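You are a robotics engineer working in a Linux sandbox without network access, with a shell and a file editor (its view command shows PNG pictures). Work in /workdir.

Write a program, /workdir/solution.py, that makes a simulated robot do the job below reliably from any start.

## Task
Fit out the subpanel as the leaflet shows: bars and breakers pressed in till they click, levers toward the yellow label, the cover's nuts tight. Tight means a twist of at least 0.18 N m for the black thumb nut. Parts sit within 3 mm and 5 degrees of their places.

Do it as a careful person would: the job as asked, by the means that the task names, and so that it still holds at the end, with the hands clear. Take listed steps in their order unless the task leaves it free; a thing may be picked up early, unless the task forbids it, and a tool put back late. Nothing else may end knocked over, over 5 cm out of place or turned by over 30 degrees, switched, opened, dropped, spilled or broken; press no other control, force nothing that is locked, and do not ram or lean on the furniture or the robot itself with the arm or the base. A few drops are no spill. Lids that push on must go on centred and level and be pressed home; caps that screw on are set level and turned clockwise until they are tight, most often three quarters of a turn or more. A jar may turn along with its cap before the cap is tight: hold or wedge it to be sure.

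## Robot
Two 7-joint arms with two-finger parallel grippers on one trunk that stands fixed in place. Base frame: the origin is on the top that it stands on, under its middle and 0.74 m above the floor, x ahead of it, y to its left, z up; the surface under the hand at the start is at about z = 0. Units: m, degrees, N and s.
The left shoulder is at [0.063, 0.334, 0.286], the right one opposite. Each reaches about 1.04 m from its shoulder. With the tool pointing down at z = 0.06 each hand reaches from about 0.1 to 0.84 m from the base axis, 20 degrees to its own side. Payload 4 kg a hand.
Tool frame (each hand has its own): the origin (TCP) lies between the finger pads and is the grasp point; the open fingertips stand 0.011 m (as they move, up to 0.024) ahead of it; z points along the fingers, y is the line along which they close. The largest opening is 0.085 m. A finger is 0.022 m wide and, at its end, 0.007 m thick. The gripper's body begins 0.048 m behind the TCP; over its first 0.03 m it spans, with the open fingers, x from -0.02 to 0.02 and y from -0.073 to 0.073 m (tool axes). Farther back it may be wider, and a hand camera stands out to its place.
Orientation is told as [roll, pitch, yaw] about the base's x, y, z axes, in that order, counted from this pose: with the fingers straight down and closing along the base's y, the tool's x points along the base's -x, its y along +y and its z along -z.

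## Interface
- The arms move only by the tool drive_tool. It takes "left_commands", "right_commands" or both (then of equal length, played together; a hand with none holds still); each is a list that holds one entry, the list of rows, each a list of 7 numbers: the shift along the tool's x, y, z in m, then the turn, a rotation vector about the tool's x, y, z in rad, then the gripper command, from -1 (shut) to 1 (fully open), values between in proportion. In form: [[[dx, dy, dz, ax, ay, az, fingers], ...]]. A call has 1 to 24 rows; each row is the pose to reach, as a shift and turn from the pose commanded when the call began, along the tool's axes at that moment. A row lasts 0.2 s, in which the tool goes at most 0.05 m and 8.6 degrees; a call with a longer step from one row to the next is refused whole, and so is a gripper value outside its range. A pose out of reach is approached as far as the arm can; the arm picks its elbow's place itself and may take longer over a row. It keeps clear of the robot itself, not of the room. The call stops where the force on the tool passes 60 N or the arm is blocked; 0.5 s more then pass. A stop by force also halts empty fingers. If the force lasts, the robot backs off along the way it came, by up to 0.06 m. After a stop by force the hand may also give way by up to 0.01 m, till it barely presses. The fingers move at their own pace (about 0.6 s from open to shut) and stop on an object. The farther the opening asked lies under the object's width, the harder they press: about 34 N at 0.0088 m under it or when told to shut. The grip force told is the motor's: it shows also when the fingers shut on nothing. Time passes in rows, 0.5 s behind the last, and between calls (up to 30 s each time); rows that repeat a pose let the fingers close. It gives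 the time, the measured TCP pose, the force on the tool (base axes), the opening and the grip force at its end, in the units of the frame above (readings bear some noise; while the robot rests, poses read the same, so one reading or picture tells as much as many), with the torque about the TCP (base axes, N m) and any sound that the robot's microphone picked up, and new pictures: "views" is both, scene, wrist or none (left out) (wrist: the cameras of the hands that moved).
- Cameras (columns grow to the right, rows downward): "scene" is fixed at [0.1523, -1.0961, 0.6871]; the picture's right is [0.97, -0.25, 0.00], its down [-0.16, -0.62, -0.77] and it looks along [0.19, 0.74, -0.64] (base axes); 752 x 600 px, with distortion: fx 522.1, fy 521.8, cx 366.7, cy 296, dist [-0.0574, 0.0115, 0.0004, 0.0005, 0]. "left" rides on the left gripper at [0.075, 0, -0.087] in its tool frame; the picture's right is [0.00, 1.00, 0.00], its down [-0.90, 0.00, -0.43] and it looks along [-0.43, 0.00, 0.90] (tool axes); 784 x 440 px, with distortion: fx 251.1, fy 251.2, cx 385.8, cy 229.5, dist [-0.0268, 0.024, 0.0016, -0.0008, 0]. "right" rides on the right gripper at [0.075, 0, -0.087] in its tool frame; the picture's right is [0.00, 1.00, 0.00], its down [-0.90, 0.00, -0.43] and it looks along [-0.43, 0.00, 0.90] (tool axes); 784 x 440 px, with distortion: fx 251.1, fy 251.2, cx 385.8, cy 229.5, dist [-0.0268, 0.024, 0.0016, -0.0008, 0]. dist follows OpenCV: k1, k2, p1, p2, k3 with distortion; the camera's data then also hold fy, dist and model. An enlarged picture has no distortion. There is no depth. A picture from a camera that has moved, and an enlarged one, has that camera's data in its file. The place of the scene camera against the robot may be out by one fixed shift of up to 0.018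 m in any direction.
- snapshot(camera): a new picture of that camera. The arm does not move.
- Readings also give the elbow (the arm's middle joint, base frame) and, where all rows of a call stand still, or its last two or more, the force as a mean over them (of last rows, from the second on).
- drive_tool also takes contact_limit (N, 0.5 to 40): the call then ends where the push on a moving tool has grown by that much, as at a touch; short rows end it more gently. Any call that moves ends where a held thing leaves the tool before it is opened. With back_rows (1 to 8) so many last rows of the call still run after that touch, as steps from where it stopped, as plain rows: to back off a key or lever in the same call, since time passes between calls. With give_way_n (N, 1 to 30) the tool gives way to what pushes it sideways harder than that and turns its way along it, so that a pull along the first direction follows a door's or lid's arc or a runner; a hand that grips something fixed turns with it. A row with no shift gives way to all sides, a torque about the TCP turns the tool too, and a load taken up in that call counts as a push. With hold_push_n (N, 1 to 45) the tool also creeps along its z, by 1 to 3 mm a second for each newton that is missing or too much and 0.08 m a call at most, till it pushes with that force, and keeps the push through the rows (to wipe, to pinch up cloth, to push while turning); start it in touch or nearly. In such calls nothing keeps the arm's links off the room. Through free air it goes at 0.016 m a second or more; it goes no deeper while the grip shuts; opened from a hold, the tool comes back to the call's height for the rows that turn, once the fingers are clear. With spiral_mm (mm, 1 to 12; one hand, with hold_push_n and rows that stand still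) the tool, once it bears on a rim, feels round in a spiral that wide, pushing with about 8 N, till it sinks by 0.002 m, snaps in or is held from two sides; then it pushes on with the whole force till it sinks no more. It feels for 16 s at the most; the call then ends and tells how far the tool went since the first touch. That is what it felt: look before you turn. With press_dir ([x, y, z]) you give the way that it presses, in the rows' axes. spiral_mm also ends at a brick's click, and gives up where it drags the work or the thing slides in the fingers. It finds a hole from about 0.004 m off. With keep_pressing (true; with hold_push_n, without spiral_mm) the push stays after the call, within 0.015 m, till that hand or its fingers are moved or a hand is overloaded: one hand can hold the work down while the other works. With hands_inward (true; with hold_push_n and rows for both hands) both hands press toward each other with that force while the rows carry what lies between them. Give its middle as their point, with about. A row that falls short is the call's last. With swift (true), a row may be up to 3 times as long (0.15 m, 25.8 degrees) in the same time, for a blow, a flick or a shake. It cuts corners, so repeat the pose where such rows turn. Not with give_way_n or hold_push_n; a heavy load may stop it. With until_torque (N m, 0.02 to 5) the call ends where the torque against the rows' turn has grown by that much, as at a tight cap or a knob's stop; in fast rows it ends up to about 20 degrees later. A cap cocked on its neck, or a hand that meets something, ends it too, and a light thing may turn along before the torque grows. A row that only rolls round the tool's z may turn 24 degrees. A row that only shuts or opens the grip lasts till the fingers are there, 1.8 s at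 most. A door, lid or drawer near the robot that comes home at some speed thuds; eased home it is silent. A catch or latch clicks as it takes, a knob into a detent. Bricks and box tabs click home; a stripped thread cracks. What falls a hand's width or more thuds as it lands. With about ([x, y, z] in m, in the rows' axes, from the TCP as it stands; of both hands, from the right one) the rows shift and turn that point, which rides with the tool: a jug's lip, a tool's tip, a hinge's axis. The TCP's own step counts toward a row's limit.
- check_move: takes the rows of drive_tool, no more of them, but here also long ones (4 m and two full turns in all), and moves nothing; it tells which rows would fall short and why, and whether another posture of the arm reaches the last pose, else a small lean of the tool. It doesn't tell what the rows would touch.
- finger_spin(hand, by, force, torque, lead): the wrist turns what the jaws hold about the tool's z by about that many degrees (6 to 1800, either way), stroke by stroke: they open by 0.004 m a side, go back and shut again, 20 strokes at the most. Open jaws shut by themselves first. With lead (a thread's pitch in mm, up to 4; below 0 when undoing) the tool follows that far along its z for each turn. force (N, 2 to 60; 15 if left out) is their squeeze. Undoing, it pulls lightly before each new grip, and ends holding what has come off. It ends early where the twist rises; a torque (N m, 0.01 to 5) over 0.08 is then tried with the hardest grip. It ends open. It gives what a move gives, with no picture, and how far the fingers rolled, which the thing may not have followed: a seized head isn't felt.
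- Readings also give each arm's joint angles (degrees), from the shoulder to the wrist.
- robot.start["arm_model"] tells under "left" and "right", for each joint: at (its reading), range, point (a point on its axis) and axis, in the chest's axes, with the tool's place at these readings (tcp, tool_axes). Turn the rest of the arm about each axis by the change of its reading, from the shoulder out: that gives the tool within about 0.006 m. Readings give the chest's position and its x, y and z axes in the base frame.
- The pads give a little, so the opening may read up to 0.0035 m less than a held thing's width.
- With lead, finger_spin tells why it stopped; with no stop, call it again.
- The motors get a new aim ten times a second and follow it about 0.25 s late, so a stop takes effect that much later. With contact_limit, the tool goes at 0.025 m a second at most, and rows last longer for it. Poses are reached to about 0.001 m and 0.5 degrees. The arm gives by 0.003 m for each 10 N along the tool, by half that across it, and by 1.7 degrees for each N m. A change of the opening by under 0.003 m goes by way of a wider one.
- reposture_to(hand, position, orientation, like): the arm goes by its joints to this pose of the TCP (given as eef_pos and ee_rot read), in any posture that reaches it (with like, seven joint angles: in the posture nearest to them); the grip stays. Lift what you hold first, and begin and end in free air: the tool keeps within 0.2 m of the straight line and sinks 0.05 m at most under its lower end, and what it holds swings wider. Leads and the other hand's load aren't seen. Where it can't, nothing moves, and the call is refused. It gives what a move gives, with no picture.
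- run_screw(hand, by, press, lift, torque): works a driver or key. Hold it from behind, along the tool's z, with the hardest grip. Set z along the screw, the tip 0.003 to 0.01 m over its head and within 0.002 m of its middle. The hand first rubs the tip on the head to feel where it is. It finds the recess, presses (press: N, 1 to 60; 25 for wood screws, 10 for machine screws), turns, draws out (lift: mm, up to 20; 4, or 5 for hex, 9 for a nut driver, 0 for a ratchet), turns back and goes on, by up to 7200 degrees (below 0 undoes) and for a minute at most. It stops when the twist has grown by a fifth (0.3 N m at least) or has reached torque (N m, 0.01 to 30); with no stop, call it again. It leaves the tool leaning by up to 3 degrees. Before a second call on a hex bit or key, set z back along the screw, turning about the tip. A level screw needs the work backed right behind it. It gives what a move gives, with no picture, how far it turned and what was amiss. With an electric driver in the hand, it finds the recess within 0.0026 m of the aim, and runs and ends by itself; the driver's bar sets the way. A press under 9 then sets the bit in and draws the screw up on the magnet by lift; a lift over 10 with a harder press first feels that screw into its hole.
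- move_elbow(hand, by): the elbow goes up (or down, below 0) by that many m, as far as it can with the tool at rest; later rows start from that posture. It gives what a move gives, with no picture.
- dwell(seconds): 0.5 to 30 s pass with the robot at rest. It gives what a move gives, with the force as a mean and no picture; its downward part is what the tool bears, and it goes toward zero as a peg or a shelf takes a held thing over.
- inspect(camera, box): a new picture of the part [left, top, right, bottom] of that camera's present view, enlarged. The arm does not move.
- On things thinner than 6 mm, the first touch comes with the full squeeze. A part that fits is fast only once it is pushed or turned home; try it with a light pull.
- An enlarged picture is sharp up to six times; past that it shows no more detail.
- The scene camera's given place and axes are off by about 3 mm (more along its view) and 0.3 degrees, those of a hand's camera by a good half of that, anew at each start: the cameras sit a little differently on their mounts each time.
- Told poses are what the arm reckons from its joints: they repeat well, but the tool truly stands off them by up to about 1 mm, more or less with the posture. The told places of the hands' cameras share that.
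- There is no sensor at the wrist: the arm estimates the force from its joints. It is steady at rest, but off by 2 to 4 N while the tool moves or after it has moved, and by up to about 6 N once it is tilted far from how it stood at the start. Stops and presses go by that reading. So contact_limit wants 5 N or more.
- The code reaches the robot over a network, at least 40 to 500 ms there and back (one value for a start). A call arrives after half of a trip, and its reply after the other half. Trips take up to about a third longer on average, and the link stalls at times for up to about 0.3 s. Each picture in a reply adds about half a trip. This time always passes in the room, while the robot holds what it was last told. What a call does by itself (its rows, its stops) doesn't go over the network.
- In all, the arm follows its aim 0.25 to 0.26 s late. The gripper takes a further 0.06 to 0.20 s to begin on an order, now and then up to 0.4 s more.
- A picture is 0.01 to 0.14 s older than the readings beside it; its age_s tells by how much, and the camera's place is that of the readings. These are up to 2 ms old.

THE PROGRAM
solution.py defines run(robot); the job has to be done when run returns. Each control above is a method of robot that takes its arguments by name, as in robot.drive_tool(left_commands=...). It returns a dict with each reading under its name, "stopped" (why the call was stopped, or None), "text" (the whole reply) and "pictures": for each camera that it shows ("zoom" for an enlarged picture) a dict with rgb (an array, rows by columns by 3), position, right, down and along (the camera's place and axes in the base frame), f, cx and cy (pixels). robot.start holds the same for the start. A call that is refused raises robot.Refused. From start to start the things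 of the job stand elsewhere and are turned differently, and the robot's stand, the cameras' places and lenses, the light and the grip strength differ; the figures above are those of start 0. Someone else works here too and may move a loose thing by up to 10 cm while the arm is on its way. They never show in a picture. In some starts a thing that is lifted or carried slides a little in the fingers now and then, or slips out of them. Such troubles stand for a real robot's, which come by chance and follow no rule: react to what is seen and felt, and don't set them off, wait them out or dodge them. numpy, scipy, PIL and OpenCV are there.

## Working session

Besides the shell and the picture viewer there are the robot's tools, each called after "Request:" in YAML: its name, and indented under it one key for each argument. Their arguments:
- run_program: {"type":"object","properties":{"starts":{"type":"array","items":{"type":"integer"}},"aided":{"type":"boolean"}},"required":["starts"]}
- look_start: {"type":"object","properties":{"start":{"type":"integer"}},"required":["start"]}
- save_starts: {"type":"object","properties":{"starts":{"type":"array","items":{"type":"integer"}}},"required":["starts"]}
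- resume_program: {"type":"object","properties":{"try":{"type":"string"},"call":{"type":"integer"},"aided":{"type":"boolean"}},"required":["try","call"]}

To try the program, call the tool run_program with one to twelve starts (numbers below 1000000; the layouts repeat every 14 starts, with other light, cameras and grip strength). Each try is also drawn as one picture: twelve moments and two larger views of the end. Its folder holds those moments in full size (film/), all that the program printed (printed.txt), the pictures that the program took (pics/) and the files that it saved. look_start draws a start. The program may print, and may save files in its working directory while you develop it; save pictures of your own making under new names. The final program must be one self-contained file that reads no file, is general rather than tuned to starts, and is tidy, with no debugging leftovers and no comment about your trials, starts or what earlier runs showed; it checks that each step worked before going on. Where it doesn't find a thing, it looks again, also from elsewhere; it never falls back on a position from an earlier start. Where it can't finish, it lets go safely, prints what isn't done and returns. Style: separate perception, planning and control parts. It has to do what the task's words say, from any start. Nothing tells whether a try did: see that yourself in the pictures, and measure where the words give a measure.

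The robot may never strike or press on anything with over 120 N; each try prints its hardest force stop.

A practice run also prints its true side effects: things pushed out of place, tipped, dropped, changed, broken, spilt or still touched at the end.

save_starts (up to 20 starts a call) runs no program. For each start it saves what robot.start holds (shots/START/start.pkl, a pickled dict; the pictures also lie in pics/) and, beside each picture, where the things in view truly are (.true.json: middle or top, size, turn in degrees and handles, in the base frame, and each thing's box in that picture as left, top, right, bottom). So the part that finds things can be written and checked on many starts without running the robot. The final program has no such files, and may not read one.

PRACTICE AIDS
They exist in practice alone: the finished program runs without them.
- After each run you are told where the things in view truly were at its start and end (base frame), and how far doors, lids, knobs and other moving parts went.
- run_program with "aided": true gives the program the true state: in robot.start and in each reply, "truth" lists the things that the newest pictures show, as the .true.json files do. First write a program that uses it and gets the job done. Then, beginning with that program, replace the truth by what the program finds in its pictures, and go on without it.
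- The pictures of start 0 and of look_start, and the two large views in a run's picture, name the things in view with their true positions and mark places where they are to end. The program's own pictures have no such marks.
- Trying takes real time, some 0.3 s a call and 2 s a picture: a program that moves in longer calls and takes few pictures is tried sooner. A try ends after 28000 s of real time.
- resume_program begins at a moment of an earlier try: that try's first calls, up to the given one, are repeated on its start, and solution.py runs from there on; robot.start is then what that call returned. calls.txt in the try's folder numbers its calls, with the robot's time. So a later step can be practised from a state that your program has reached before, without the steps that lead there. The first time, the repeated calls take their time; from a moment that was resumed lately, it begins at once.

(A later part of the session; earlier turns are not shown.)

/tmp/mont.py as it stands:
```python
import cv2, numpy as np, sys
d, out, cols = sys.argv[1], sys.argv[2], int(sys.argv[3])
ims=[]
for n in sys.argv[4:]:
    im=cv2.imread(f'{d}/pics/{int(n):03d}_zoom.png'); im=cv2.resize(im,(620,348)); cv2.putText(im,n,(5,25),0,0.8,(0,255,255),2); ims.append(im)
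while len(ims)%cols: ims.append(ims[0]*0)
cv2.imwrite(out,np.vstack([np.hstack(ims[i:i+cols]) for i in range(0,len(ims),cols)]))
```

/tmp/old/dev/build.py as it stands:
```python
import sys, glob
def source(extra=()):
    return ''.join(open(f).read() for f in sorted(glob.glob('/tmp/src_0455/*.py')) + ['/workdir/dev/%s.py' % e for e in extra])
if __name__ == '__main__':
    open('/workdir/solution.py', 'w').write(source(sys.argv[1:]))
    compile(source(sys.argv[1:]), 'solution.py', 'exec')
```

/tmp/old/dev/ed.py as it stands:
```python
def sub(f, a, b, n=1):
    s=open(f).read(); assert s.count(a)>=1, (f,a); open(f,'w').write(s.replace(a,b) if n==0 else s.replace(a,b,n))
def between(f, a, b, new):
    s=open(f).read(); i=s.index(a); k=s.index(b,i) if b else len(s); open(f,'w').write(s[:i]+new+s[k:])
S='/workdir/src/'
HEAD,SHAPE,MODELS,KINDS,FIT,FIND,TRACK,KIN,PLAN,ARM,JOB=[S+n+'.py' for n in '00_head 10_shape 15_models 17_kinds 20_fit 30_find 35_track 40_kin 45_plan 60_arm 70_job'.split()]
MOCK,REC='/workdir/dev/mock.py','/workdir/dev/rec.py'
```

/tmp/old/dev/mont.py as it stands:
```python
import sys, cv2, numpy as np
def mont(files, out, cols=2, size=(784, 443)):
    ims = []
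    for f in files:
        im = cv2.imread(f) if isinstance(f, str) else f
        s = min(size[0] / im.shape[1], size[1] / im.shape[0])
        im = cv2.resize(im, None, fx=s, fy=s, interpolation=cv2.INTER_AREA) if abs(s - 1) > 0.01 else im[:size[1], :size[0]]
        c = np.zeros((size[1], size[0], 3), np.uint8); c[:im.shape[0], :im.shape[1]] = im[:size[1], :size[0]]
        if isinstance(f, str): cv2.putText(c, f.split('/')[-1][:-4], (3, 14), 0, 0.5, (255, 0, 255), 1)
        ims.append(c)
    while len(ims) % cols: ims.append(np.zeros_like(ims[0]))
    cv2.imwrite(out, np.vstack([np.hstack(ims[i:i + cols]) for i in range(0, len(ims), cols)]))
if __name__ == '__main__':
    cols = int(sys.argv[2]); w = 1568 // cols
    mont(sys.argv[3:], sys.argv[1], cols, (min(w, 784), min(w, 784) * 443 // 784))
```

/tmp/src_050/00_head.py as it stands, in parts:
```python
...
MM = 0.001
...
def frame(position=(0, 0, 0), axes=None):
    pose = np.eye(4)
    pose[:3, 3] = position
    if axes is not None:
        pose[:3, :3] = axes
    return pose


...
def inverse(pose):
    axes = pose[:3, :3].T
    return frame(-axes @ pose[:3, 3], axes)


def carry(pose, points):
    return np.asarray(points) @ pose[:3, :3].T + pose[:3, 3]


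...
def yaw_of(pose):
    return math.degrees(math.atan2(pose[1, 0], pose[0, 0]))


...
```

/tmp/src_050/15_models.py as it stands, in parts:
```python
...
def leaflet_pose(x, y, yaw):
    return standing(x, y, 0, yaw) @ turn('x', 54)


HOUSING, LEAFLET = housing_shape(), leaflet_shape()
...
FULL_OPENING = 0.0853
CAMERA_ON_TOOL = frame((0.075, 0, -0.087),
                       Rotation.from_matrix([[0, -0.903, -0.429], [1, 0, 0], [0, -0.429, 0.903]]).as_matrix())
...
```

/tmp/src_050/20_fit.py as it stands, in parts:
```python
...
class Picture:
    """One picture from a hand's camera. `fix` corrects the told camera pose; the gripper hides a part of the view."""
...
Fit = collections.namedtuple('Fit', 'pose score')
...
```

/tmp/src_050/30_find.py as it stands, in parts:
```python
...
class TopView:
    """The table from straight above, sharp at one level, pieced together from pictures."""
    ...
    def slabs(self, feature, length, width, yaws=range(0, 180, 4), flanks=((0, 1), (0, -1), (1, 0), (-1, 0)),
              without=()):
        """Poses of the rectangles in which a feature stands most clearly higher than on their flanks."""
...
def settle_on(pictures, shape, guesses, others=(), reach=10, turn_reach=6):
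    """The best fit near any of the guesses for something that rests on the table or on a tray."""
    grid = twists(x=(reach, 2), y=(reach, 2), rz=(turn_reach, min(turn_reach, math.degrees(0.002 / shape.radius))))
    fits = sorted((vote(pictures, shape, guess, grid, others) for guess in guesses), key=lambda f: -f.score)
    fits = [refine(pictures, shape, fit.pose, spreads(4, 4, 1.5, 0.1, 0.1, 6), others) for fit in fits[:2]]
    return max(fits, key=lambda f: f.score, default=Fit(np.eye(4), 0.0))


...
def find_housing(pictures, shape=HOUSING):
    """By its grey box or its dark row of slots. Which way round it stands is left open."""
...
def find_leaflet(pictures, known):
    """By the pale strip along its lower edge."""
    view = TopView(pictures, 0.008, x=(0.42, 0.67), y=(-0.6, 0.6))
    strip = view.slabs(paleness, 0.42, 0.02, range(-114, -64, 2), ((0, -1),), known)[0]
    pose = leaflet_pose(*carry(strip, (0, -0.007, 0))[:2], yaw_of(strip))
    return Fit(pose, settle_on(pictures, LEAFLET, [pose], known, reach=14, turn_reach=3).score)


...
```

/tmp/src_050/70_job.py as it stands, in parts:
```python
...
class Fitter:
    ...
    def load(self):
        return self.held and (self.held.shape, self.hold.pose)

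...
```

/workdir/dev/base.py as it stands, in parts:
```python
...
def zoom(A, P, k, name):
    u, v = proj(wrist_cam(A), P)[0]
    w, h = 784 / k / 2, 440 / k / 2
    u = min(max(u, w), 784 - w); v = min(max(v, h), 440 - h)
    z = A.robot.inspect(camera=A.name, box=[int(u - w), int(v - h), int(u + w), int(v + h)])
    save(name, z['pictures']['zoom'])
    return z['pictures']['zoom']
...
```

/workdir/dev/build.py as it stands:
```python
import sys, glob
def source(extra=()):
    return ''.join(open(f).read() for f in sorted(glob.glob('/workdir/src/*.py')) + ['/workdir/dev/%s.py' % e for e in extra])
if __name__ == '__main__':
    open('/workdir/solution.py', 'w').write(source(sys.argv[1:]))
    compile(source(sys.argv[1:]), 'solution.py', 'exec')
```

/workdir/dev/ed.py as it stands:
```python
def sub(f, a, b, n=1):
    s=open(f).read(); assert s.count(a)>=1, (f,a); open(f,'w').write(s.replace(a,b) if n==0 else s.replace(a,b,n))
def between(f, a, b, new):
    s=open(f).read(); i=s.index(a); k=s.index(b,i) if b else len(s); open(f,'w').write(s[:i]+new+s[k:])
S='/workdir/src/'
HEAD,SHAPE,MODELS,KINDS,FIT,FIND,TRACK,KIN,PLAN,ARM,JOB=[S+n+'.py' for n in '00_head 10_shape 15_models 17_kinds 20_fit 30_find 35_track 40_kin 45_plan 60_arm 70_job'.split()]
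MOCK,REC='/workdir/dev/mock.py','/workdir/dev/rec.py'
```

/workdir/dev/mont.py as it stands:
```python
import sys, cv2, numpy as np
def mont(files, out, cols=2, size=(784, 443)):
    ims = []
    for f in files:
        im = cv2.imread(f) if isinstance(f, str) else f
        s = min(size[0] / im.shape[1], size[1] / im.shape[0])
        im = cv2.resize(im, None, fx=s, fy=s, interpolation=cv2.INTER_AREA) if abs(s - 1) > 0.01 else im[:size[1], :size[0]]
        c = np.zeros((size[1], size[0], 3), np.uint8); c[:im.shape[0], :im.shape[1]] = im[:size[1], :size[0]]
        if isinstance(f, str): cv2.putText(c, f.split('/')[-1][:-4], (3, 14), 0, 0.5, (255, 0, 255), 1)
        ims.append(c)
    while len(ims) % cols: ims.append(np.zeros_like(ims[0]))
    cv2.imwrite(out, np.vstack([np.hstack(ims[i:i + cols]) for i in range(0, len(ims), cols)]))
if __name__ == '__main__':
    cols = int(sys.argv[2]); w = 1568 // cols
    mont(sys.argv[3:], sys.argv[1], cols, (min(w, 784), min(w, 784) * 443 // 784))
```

View /tmp/m.png

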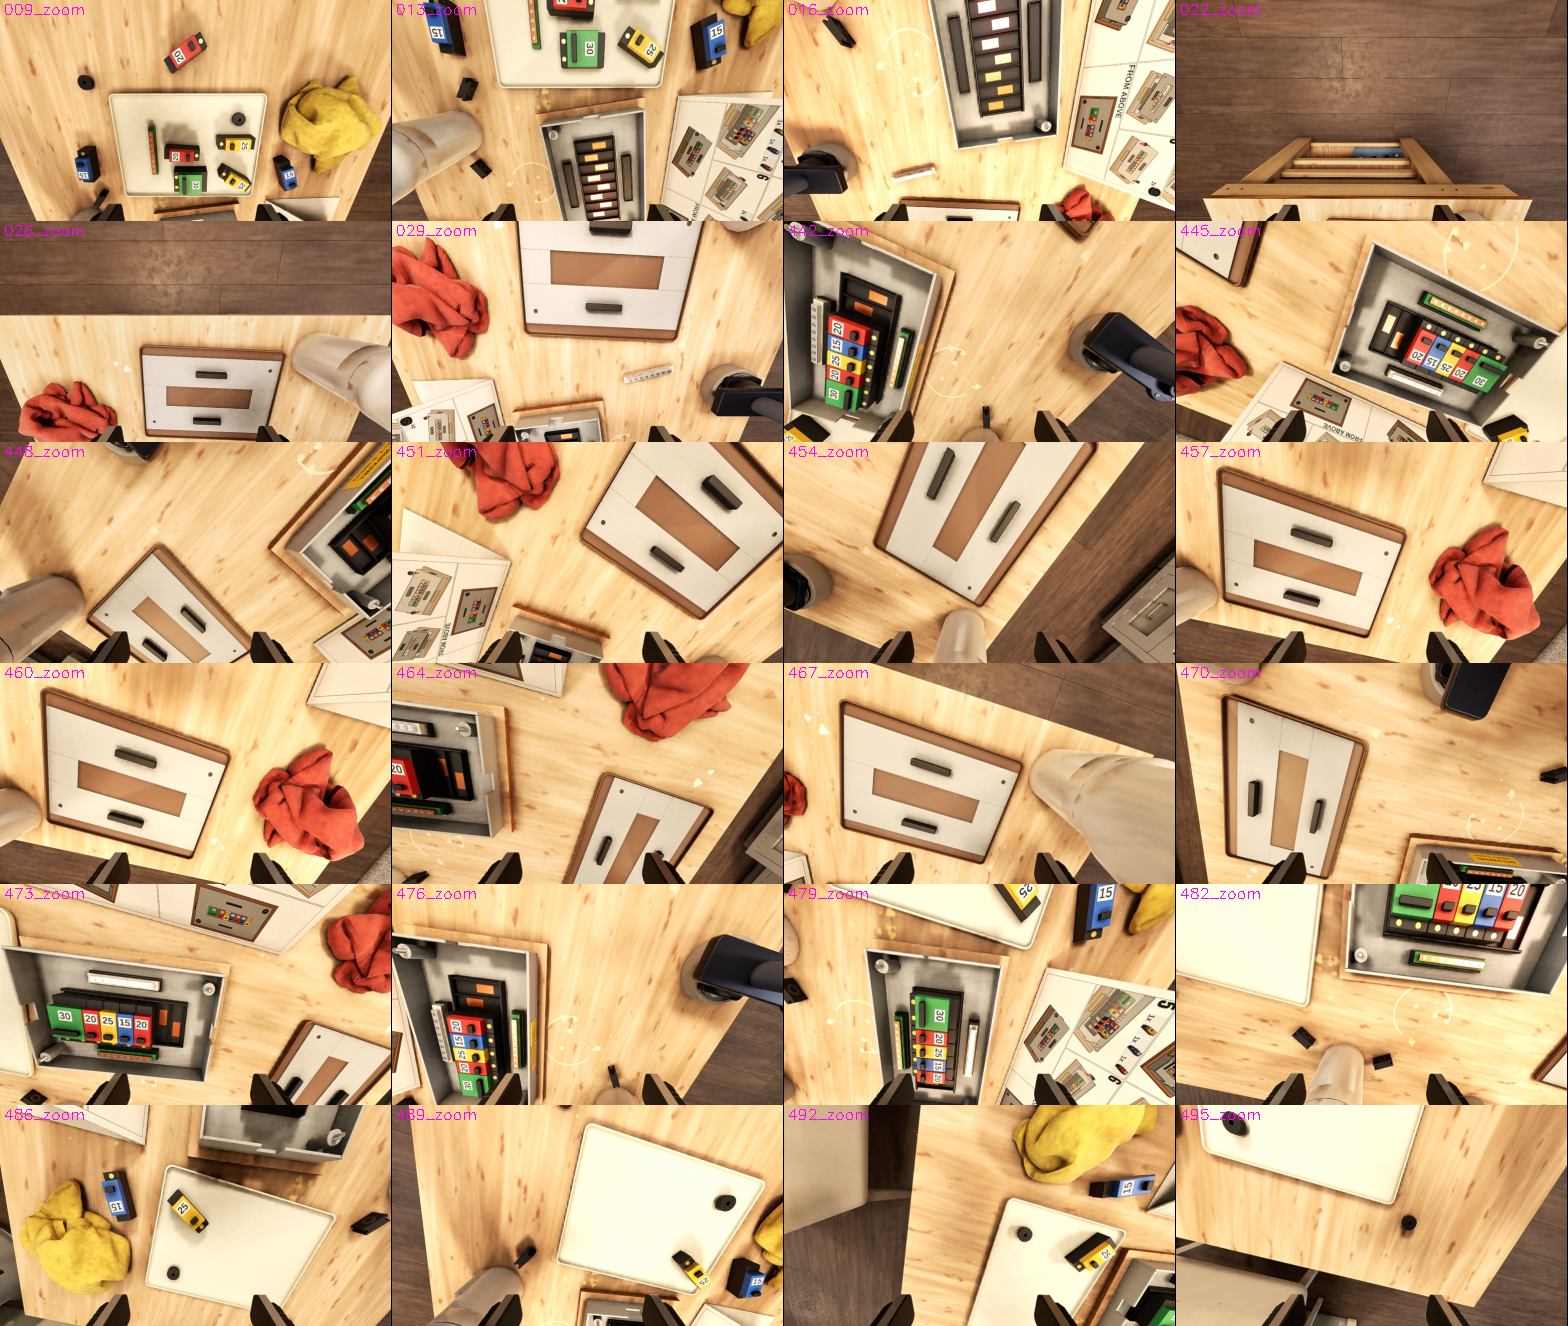

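```bash
cd /workdir/dev; cat ../runs/051_start117/pics/009_zoom.json | head -c 600; echo; grep -n "^def find_leaflet" -A26 ../src/*.py | cut -d- -f3-; grep -n "^class Table" -A32 ../src/*.py | cut -d- -f3-; grep -n "^class Picture" -A22 ../src/*.py | cut -d- -f3-; grep -n "^LEAFLET" -B2 -A12 ../src/*.py | cut -d- -f3-; grep -n "^def leaflet_pose" -A6 ../src/*.py | cut -d- -f3-
```

```text
{"position": [0.3304, 0.6744, 0.4275], "right": [1.0, -0.0033, 0.0025], "down": [-0.0041, -0.9029, 0.4297], "along": [0.0008, -0.4298, -0.9029], "f": 386.0, "cx": 381.9, "cy": 356.3, "age_s": 0.023}
../src/30_find.py:124:def find_leaflet(pictures, known):
    """By the pale strip along its lower edge."""
    view = TopView(pictures, 0.008, x=(0.42, 0.67), y=(-0.6, 0.6))
    strip = view.slabs(paleness, 0.42, 0.02, range(-114, -64, 2), ((0, -1),), known)[0]
    pose = leaflet_pose(*carry(strip, (0, -0.007, 0))[:2], yaw_of(strip))
    return Fit(pose, settle_on(pictures, LEAFLET, [pose], known, reach=14, turn_reach=3).score)


def colour_agreement(picture, kind, pose, others):
    """How well the black and the telling colour of a part, so posed, match those in the picture.

    A nut's outline is much the same either way up, so black in the place of brass, or the reverse, weighs heavily.
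    A pale part shows its colour only from above, so a view from the side tells nothing either way.
    """
    pixels_per_mm = picture.focal[0] * MM / np.linalg.norm(picture.eye - pose[:3, 3])
    corners, step = picture.project(carry(pose, kind.shape.corners)), max(1, round(1.2 * pixels_per_mm))
    low, high = (np.clip(v, 0, picture.size - 1).astype(int)
                 for v in (corners.min(0) - 4 * step, corners.max(0) + 4 * step))
    column, row = np.meshgrid(*(np.arange(a, b + 1, step) for a, b in zip(low, high)))
    rays = picture.rays(np.stack([column, row], -1))
    depth, material = (v.reshape(row.shape) for v in cast([(kind.shape, pose)], picture.eye, rays))
    other_depth = cast([*others, *picture.hand], picture.eye, rays)[0].reshape(row.shape)
    counted = np.isinf(other_depth) | (depth < other_depth)
    agreement = []
    for colour in {kind.mark, 'black'} & {MATERIALS[m] for m in kind.shape.material} & set(picture.colours):
        expected = (material == MATERIALS.index(colour)) & counted
        found = picture.colours[colour][row, column] & counted
../src/17_kinds.py:102:class Table:
    """All that has been seen. Until the leaflet is found, a slope across the whole table stands in for it."""

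    def __init__(self):
        self.housing, self.parts, self.span, self.room = None, [], (-0.9, 0.9), np.empty((0, 3))
        self.mast = Thing(MAST_FOOT, np.eye(4))
        self.leaflet = Thing(Shape([box('white', 2000, (0, 328), (-2, 0))], 50), leaflet_pose(0.48, 0, -90))

    def holds(self, point):
        return 0.02 < point[0] < 0.64 and self.span[0] < point[1] < self.span[1]

    def things(self, without=()):
        return [t for t in (self.housing, self.leaflet, self.mast, *self.parts) if t is not None and t not in without]

    def bodies(self, without=()):
        return [(t.shape, t.pose) for t in self.things(without)]
../src/20_fit.py:7:class Picture:
    """One picture from a hand's camera. `fix` corrects the told camera pose; the gripper hides a part of the view."""

    PALEST_WOOD = -0.5

    def __init__(self, data, fix, tool, opening):
        self.rgb = np.asarray(data['rgb'])
        self.smooth = cv2.GaussianBlur(self.rgb, (0, 0), 0.7)
        axes = np.array([data['right'], data['down'], data['along']], float).T
        self.told = frame(data['position'], Rotation.from_matrix(axes).as_matrix())
        self.focal = np.array([data['f'], data.get('fy', data['f'])], float)
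        self.centre = np.array([data['cx'], data['cy']], float)
        self.size = np.array(self.rgb.shape[1::-1])
        self.fix, self.tool = fix, tool
        self.hand = [(gripper_shape(round(opening / MM), camera=False, pad=1.5), tool)]

    @property
    def pose(self):
        return nudged(self.told, self.fix, self.told)

    @property
    def eye(self):
        return self.pose[:3, 3]
../src/15_models.py:70:def leaflet_pose(x, y, yaw):
    return standing(x, y, 0, yaw) @ turn('x', 54)


HOUSING, LEAFLET = housing_shape(), leaflet_shape()
MAST_FOOT = Shape([drum('grey', 0, 0, 104, (0, 60)), box('black', (-110, 76), 52, (0, 106))], 20)
```

```bash
cd /workdir/dev; cat > t_leaf.py <<'E'
from lib import *
def pic(f):
    d = json.load(open(f[:-4] + '.json')); d['rgb'] = cv2.imread(f)[..., ::-1].copy()
    told = frame(d['position'], Rotation.from_matrix(np.array([d['right'], d['down'], d['along']], float).T).as_matrix())
    return Picture(d, np.zeros(6), told @ inverse(CAMERA_ON_TOOL), FULL_OPENING)
def survey(d): return [pic(f) for f in sorted(glob.glob(d + '/pics/*zoom.png'))[:6]]
if __name__ == '__main__':
  for d in sys.argv[1:]:
    pics = survey(d); h = find_housing(pics); l = find_leaflet(pics, [(HOUSING, h.pose)])
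    print(d[-12:], 'leaflet middle', (carry(l.pose, LEAFLET.middle) / MM).round(), 'yaw %.0f score %.2f' % (yaw_of(l.pose), l.score), flush=True)
E
(OMP_NUM_THREADS=1 timeout 50 python3 -W ignore t_leaf.py ../runs/051_start117 ../runs/051_start118 ../runs/051_start120 > /tmp/c.txt & OMP_NUM_THREADS=1 timeout 50 python3 -W ignore t_leaf.py ../runs/046_start103 ../runs/050_start115 ../runs/051_start121 > /tmp/d.txt; wait); cat /tmp/c.txt /tmp/d.txt; grep -n "^def leaflet_shape" -A14 ../src/*.py | cut -d- -f3-
```

```text
051_start117 leaflet middle [577. 684. 132.] yaw -66 score 0.17
051_start118 leaflet middle [690. 151. 132.] yaw -92 score 0.71
051_start120 leaflet middle [682. 103. 132.] yaw -92 score 0.63
046_start103 leaflet middle [632. 198. 132.] yaw -88 score 0.56
050_start115 leaflet middle [594. 168. 132.] yaw -90 score 0.57
051_start121 leaflet middle [681. 175. 132.] yaw -92 score 0.58
../src/15_models.py:65:def leaflet_shape():
    """The card, with its origin in the middle of the lower edge and y up its slope."""
    return Shape([box('white', 420, (0, 328), (-2, 0))], 12)


def leaflet_pose(x, y, yaw):
    return standing(x, y, 0, yaw) @ turn('x', 54)


HOUSING, LEAFLET = housing_shape(), leaflet_shape()
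MAST_FOOT = Shape([drum('grey', 0, 0, 104, (0, 60)), box('black', (-110, 76), 52, (0, 106))], 20)

# The gripper, in the tool's frame.
FULL_OPENING = 0.0853
CAMERA_ON_TOOL = frame((0.075, 0, -0.087),
```

```bash
cd /workdir/dev; grep -n "def slabs" -A34 ../src/30_find.py | cut -d- -f2-; cat > t_leaf2.py <<'E'
from t_leaf import *
pics = survey('../runs/051_start117'); known = [(HOUSING, find_housing(pics).pose)]
view = TopView(pics, 0.008, x=(0.42, 0.67), y=(-0.6, 0.6))
for strip in view.slabs(paleness, 0.42, 0.02, range(-114, -64, 2), ((0, -1),), known):
    t0 = time.time(); pose = leaflet_pose(*carry(strip, (0, -0.007, 0))[:2], yaw_of(strip))
    print((carry(pose, LEAFLET.middle) / MM).round(), round(yaw_of(pose)), '%.2f' % settle_on(pics, LEAFLET, [pose], known, reach=14, turn_reach=3).score, '%.1fs' % (time.time() - t0))
E
timeout 60 python3 -W ignore t_leaf2.py
```

```text
1), (1, 0), (-1, 0)),
              without=()):
        """Poses of the rectangles in which a feature stands most clearly higher than on their flanks."""
        seen = self.seen & (self.of(lambda p: p.shown(without).astype(np.uint8)) == 0)
        layers = np.dstack([self.of(feature) * seen, seen]).astype(np.float32)
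        side = int(math.hypot(*seen.shape))
        cells, rim = np.maximum(np.round((np.array([length, width]) - 0.004) / self.CELL), 1).astype(int), 4
        found = []
        for yaw in yaws:
            warp = cv2.getRotationMatrix2D((seen.shape[1] / 2, seen.shape[0] / 2), yaw, 1)
            warp[:, 2] += (side - np.array(seen.shape[::-1])) / 2
            turned = cv2.warpAffine(layers, warp, (side, side))

            def mean(size, least_seen):
                total = cv2.blur(turned, tuple(size.tolist()))
                return np.where(total[..., 1] > least_seen, total[..., 0] / np.maximum(total[..., 1], 0.01), np.nan)

            around = [mean(np.array([rim, cells[1]]), 0.2), mean(np.array([cells[0], rim]), 0.2)]
            inside, steps = mean(cells, 0.6), []
            for flank in flanks:
                offset = np.array(flank) * ((cells + rim) // 2 + 2)
                steps.append(inside - np.roll(around[abs(flank[1])], -offset[::-1], (0, 1)))
            steps = np.clip(np.nan_to_num(steps), -0.1, 0.8)
            score = cv2.blur((steps.min(0) + steps.mean(0)).astype(np.float32), (3, 3))
            for _ in range(3):
                _, best, _, peak = cv2.minMaxLoc(score)
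                cv2.circle(score, peak, 15, -1, -1)
                x, y = cv2.invertAffineTransform(warp) @ (*peak, 1) * self.CELL + self.points[0, 0, :2]
                found.append((best, standing(x, y, 0, yaw)))
        poses = []
        for _, pose in sorted(found, key=lambda f: -f[0]):
            if all(distance(pose, p) > 0.03 for p in poses):
                poses.append(pose)
        return poses[:4]

[577. 684. 132.] -66 0.17 0.0s
[ 525. -128.  132.] -94 0.11 0.0s
[632. 198. 132.] -88 0.67 0.0s
[ 518. -211.  132.] -96 0.29 0.0s
```

```bash
cd /workdir/dev; python3 - <<'E'
from ed import *
sub(FIND, """    strip = view.slabs(paleness, 0.42, 0.02, range(-114, -64, 2), ((0, -1),), known)[0]
    pose = leaflet_pose(*carry(strip, (0, -0.007, 0))[:2], yaw_of(strip))
    return Fit(pose, settle_on(pictures, LEAFLET, [pose], known, reach=14, turn_reach=3).score)
""", """    strips = view.slabs(paleness, 0.42, 0.02, range(-114, -64, 2), ((0, -1),), known)
    poses = (leaflet_pose(*carry(strip, (0, -0.007, 0))[:2], yaw_of(strip)) for strip in strips)
    fits = (Fit(pose, settle_on(pictures, LEAFLET, [pose], known, reach=14, turn_reach=3).score) for pose in poses)
    return max(fits, key=lambda fit: fit.score)
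""")
E
cat > t_leaf3.py <<'E'
from t_leaf import *
for d in sys.argv[1:]:
    pics = survey(d); known = [(HOUSING, find_housing(pics).pose)]
    view = TopView(pics, 0.008, x=(0.42, 0.67), y=(-0.6, 0.6))
    poses = [leaflet_pose(*carry(s, (0, -0.007, 0))[:2], yaw_of(s)) for s in view.slabs(paleness, 0.42, 0.02, range(-114, -64, 2), ((0, -1),), known)]
    l = find_leaflet(pics, known)
    print(d[-8:], 'layout', int(d[-3:]) % 14, (carry(l.pose, LEAFLET.middle) / MM).round()[:2], round(yaw_of(l.pose)), ['%.2f' % settle_on(pics, LEAFLET, [p], known, reach=14, turn_reach=3).score for p in poses], flush=True)
E
(OMP_NUM_THREADS=1 timeout 90 python3 -W ignore t_leaf3.py ../runs/046_* ../runs/051_* > /tmp/c.txt & OMP_NUM_THREADS=1 timeout 90 python3 -W ignore t_leaf3.py ../runs/047_* ../runs/050_* > /tmp/d.txt; wait); cat /tmp/c.txt /tmp/d.txt; grep -h " leaflet \[" ../runs/*/printed.txt | sed -E 's/.*\] ([0-9.]+).*/\1/' | sort | head -8 | xargs; grep "^LEAF" mock.py; awk 'length>120' ../src/*.py
```

```text
start103 layout 5 [632. 198.] -88 ['0.56', '0.54', '0.44', '0.13']
start104 layout 6 [693. 151.] -92 ['0.65', '0.51', '0.43', '0.40']
start105 layout 7 [663. 121.] -84 ['0.56', '0.38', '0.42', '0.36']
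start106 layout 8 [678. 108.] -90 ['0.76', '0.60', '0.56', '0.26']
start107 layout 9 [681. 175.] -92 ['0.71', '0.54', '0.52', '0.56']
start117 layout 5 [632. 198.] -88 ['0.17', '0.11', '0.67', '0.29']
start118 layout 6 [690. 151.] -92 ['0.71', '0.60', '0.52', '0.23']
start119 layout 7 [662. 125.] -82 ['0.55', '0.11', '0.40', '0.42']
start120 layout 8 [682. 103.] -92 ['0.63', '0.43', '0.45', '0.23']
start121 layout 9 [681. 175.] -92 ['0.58', '0.45', '0.42', '0.42']
start108 layout 10 [ 669. -181.] -92 ['0.76', '0.43', '0.47', '0.17']
start109 layout 11 [674. 122.] -88 ['0.77', '0.57', '0.54', '0.28']
start111 layout 13 [653.  40.] -88 ['0.58', '0.45', '0.52', '0.10']
start112 layout 0 [ 671. -209.] -88 ['0.65', '0.63', '0.52', '0.50']
start113 layout 1 [681. 111.] -90 ['0.61', '0.43', '0.40', '0.41']
start114 layout 2 [677. 199.] -86 ['0.57', '0.43', '0.48', '0.50']
start115 layout 3 [594. 168.] -90 ['0.57', '0.42', '0.44', '0.15']
start116 layout 4 [ 638. -201.] -92 ['0.61', '0.43', '0.39', '0.36']
start124 layout 12 [672. 117.] -90 ['0.59', '0.39', '0.43', '0.35']
start125 layout 13 [653.  40.] -88 ['0.63', '0.60', '0.14', '0.48']
0.50 0.52 0.52 0.52 0.53 0.54 0.55 0.56
LEAF = {0:(0.672,-0.202,-86),1:(0.681,0.111,-90),2:(0.674,0.192,-86),3:(0.59,0.168,-89),4:(0.639,-0.199,-92),5:(0.628,0.198,-88),6:(0.689,0.152,-91),7:(0.659,0.124,-82),8:(0.682,0.103,-92),9:(0.681,0.172,-92),10:(0.666,-0.181,-92),11:(0.673,0.124,-86),12:(0.675,0.117,-90),13:(0.649,0.04,-88)}
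```

```bash
cd /workdir/dev; python3 - <<'E'
from ed import *
sub(FIND, """    return max(fits, key=lambda fit: fit.score)


def colour_agreement""", """    return max(fits, key=lambda fit: min(fit.score, 0.45))


def colour_agreement""")
sub(FIND, '''"""By the pale strip along its lower edge."""''', '''"""By the pale strip along its lower edge: the clearest strip that the card's outline bears out."""''')
E
OMP_NUM_THREADS=1 timeout 40 python3 -W ignore t_leaf.py ../runs/051_start117 ../runs/046_start103 ../runs/047_start112; cd ..; python3 dev/build.py; awk 'length>120' solution.py; diff /tmp/sol_050.py solution.py; cp solution.py /tmp/sol_052.py
```

```text
051_start117 leaflet middle [632. 198. 132.] yaw -88 score 0.67
046_start103 leaflet middle [632. 198. 132.] yaw -88 score 0.56
047_start112 leaflet middle [ 671. -209.  132.] yaw -88 score 0.65
807c807
<     """By the pale strip along its lower edge."""
---
>     """By the pale strip along its lower edge: the clearest strip that the card's outline bears out."""
809,811c809,812
<     strip = view.slabs(paleness, 0.42, 0.02, range(-114, -64, 2), ((0, -1),), known)[0]
<     pose = leaflet_pose(*carry(strip, (0, -0.007, 0))[:2], yaw_of(strip))
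<     return Fit(pose, settle_on(pictures, LEAFLET, [pose], known, reach=14, turn_reach=3).score)
---
>     strips = view.slabs(paleness, 0.42, 0.02, range(-114, -64, 2), ((0, -1),), known)
>     poses = (leaflet_pose(*carry(strip, (0, -0.007, 0))[:2], yaw_of(strip)) for strip in strips)
>     fits = (Fit(pose, settle_on(pictures, LEAFLET, [pose], known, reach=14, turn_reach=3).score) for pose in poses)
>     return max(fits, key=lambda fit: min(fit.score, 0.45))
```

Request:
run_program:
  starts: [131,122,123]

```text
start 131: the program ran to its end; ended at 1661 s after 684 calls; force stops 0; side effects: none; picture: runs/052_start131/film.png
truly, at the start (base frame, m): subpanel housing middle [0.368, 0.219, 0.044], turned -82.0 degrees; cable grommet middle [0.105, 0.418, 0.015], turned 146.0 degrees; subpanel cover middle [0.287, -0.226, 0.015], turned -3.0 degrees; green double breaker middle [0.33, 0.478, 0.037], turned -90.0 degrees; red breaker middle [0.312, 0.543, 0.037], turned 86.0 degrees; yellow breaker middle [0.431, 0.482, 0.037], turned -121.0 degrees; blue breaker middle [0.101, 0.513, 0.033], turned 177.0 degrees; red breaker middle [0.322, 0.724, 0.033], turned 122.0 degrees; blue breaker middle [0.547, 0.49, 0.033], turned 23.0 degrees; yellow breaker middle [0.425, 0.566, 0.037], turned -90.0 degrees; white neutral bar middle [0.183, -0.028, 0.012], turned 14.0 degrees; green ground bar middle [0.247, 0.54, 0.016], turned -90.0 degrees; black thumb nut middle [0.43, 0.611, 0.015], turned -141.0 degrees; black thumb nut middle [0.128, 0.68, 0.011], turned 132.0 degrees; yellow t-shirt middle [0.61, 0.601, 0.034], its own corners (two of the hem, then the upper outer ends) [[0.632, 0.631, 0.001], [0.622, 0.573, 0.001], [0.642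, 0.506, 0.001], [0.567, 0.651, 0.001]], the middle of its top edge [0.606, 0.566, 0.06], 17% lying open; cream breaker tray middle [0.325, 0.54, 0.007], turned -90.0 degrees
truly, at the end (base frame, m): subpanel housing middle [0.369, 0.22, 0.044], turned -81.0 degrees; cable grommet middle [0.346, 0.371, 0.056], turned 99.0 degrees; cable grommet middle [0.392, 0.068, 0.056], turned -82.0 degrees; subpanel cover middle [0.369, 0.221, 0.083], turned 99.0 degrees; green double breaker middle [0.357, 0.295, 0.063], turned -81.0 degrees; red breaker middle [0.375, 0.182, 0.063], turned -81.0 degrees; yellow breaker middle [0.383, 0.132, 0.063], turned -81.0 degrees; blue breaker middle [0.379, 0.157, 0.063], turned -81.0 degrees; red breaker middle [0.363, 0.257, 0.063], turned -81.0 degrees; blue breaker middle [0.371, 0.207, 0.063], turned -81.0 degrees; yellow breaker middle [0.367, 0.232, 0.063], turned -81.0 degrees; black thumb nut middle [0.276, 0.341, 0.085], turned 120.0 degrees; black thumb nut middle [0.463, 0.099, 0.085], turned -53.0 degrees; cream breaker tray middle [0.325, 0.54, 0.007], turned -90.0 degrees
green bar: it lies otherwise than it seemed
The subpanel is fitted out.

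start 122: the program ran to its end; ended at 1206 s after 572 calls; force stops 0; side effects: none; picture: runs/052_start122/film.png
truly, at the start (base frame, m): subpanel housing middle [0.388, -0.296, 0.044], turned 94.0 degrees; cable grommet middle [0.186, -0.09, 0.015], turned -15.0 degrees; cable grommet middle [0.153, -0.013, 0.015], turned 28.0 degrees; subpanel cover middle [0.386, -0.621, 0.015], turned -3.0 degrees; green double breaker middle [0.38, 0.028, 0.037], turned -90.0 degrees; red breaker middle [0.267, 0.291, 0.033], turned -136.0 degrees; yellow breaker middle [0.473, -0.072, 0.033], turned 93.0 degrees; blue breaker middle [0.396, 0.303, 0.033], turned -73.0 degrees; red breaker middle [0.371, 0.14, 0.037], turned 133.0 degrees; blue breaker middle [0.493, 0.183, 0.037], turned -71.0 degrees; yellow breaker middle [0.475, 0.116, 0.037], turned -90.0 degrees; white neutral bar middle [0.386, -0.621, 0.016], turned -3.0 degrees; green ground bar middle [0.297, 0.09, 0.016], turned -90.0 degrees; black thumb nut middle [0.155, 0.088, 0.011], turned 174.0 degrees; black thumb nut middle [0.157, -0.167, 0.011], turned 3.0 degrees; brown cover tray middle [0.386, -0.621, 0.007], turned -93.0 degrees
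truly, at the end (base frame, m): subpanel housing middle [0.389, -0.295, 0.044], turned 94.0 degrees; cable grommet middle [0.378, -0.143, 0.056], turned -86.0 degrees; cable grommet middle [0.401, -0.448, 0.056], turned -85.0 degrees; subpanel cover middle [0.39, -0.295, 0.083], turned 95.0 degrees; green double breaker middle [0.395, -0.371, 0.063], turned 94.0 degrees; red breaker middle [0.386, -0.257, 0.063], turned 94.0 degrees; yellow breaker middle [0.39, -0.308, 0.063], turned 95.0 degrees; blue breaker middle [0.384, -0.232, 0.063], turned 94.0 degrees; red breaker middle [0.392, -0.333, 0.063], turned 95.0 degrees; blue breaker middle [0.388, -0.282, 0.063], turned 94.0 degrees; yellow breaker middle [0.383, -0.206, 0.063], turned 94.0 degrees; white neutral bar middle [0.323, -0.3, 0.044], turned 95.0 degrees; green ground bar middle [0.455, -0.29, 0.044], turned -86.0 degrees; black thumb nut middle [0.473, -0.423, 0.085], turned 100.0 degrees; black thumb nut middle [0.305, -0.167, 0.085], turned -30.0 degrees; brown cover tray middle [0.386, -0.621, 0.007], turned -93.0 degrees
The subpanel is fitted out.

start 123: the program ran to its end; ended at 1406 s after 649 calls; force stops 0; side effects: none; picture: runs/052_start123/film.png
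truly, at the start (base frame, m): subpanel housing middle [0.324, 0.161, 0.044], turned -6.0 degrees; cable grommet middle [0.218, 0.643, 0.015], turned -29.0 degrees; cable grommet middle [0.295, 0.342, 0.015], turned -32.0 degrees; subpanel cover middle [0.373, -0.264, 0.015], turned 9.0 degrees; green double breaker middle [0.376, 0.708, 0.033], turned -179.0 degrees; red breaker middle [0.462, 0.71, 0.033], turned 51.0 degrees; yellow breaker middle [0.374, 0.429, 0.037], turned -104.0 degrees; blue breaker middle [0.492, 0.538, 0.037], turned 44.0 degrees; red breaker middle [0.175, 0.411, 0.033], turned 128.0 degrees; blue breaker middle [0.475, 0.412, 0.037], turned -90.0 degrees; yellow breaker middle [0.134, 0.669, 0.033], turned 143.0 degrees; white neutral bar middle [0.209, -0.064, 0.012], turned 164.0 degrees; green ground bar middle [0.338, 0.512, 0.016], turned 174.0 degrees; black thumb nut middle [0.186, 0.482, 0.011], turned -19.0 degrees; black thumb nut middle [0.149, 0.338, 0.011], turned 32.0 degrees; cream breaker tray middle [0.375, 0.49, 0.007], turned -90.0 degrees
truly, at the end (base frame, m): subpanel housing middle [0.324, 0.163, 0.044], turned -6.0 degrees; cable grommet middle [0.476, 0.148, 0.056], turned 175.0 degrees; cable grommet middle [0.171, 0.178, 0.056], turned -5.0 degrees; subpanel cover middle [0.325, 0.164, 0.083], turned 175.0 degrees; green double breaker middle [0.248, 0.17, 0.063], turned -5.0 degrees; red breaker middle [0.286, 0.166, 0.063], turned -6.0 degrees; yellow breaker middle [0.412, 0.154, 0.063], turned -6.0 degrees; blue breaker middle [0.337, 0.162, 0.063], turned -6.0 degrees; red breaker middle [0.362, 0.159, 0.063], turned -5.0 degrees; blue breaker middle [0.387, 0.157, 0.063], turned -5.0 degrees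; yellow breaker middle [0.311, 0.164, 0.063], turned -6.0 degrees; white neutral bar middle [0.33, 0.228, 0.044], turned 174.0 degrees; green ground bar middle [0.318, 0.097, 0.044], turned 174.0 degrees; black thumb nut middle [0.183, 0.102, 0.085], turned -82.0 degrees; black thumb nut middle [0.464, 0.223, 0.085], turned -175.0 degrees; cream breaker tray middle [0.375, 0.49, 0.007], turned -90.0 degrees
The subpanel is fitted out.
```

```bash
cd /workdir; cmp solution.py /tmp/sol_052.py && python3 - <<'E'
import glob, json, sys, numpy as np, cv2
sys.path.insert(0, 'dev')
from mont import mont
def near(run, point, which):
    hits = []
    for f in sorted(glob.glob(f'runs/{run}/pics/*zoom.json')):
        d = json.load(open(f)); v = np.array(point) - d['position']; z = v @ d['along']
        u, w = d['cx'] + d['f'] * (v @ d['right']) / z, d['cy'] + d['f'] * (v @ d['down']) / z
        if 0 < z < 0.26 and 100 < u < 684 and 40 < w < 330: hits.append(f[:-5] + '.png')
    im = cv2.imread(hits[which]); cv2.putText(im, run[-3:] + ' ' + hits[which][-12:-9], (5, 35), 0, 1.2, (255, 0, 255), 3); return im
def nth(run, n):
    f = sorted(glob.glob(f'runs/{run}/pics/*zoom.png'))[n]; im = cv2.imread(f); cv2.putText(im, run[-3:] + ' ' + f[-12:-9], (5, 35), 0, 1.2, (255, 0, 255), 3); return im
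ims = [near('050_start116', (0.45, -0.247, 0.056), w) for w in (-1, -2, -3)] + [near('051_start118', (0.344, 0.3, 0.085), w) for w in (-1, -2, -3)]
for run, p in (('050_start115', (0.346, 0.22, 0.06)), ('051_start118', (0.43, 0.174, 0.06)), ('052_start131', (0.369, 0.22, 0.06))):
    ims += [near(run, p, w) for w in (12, 15, 18)]
mont(ims, '/tmp/m.png', 3, (520, 292))
E
```

```text
(no output)
```

View /tmp/m.png

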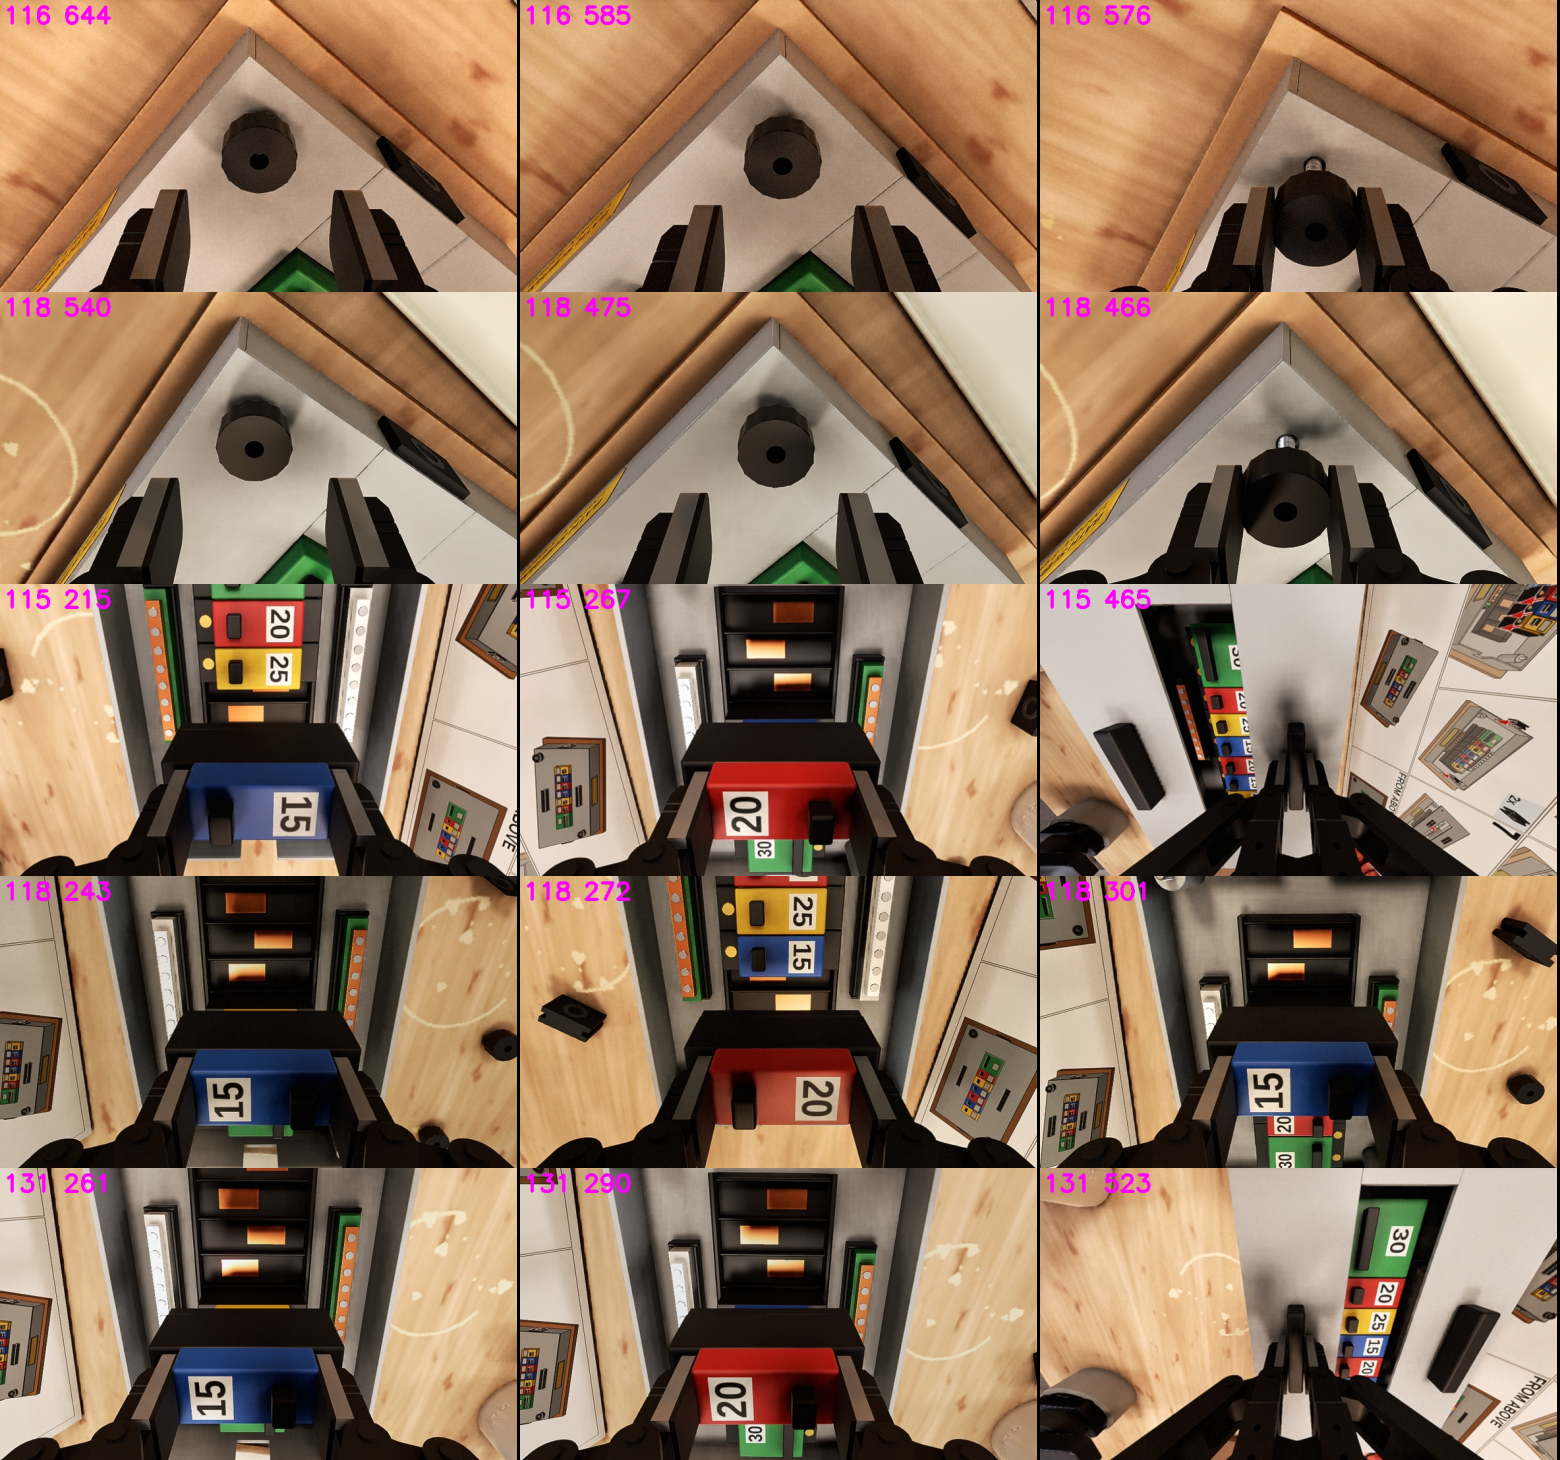

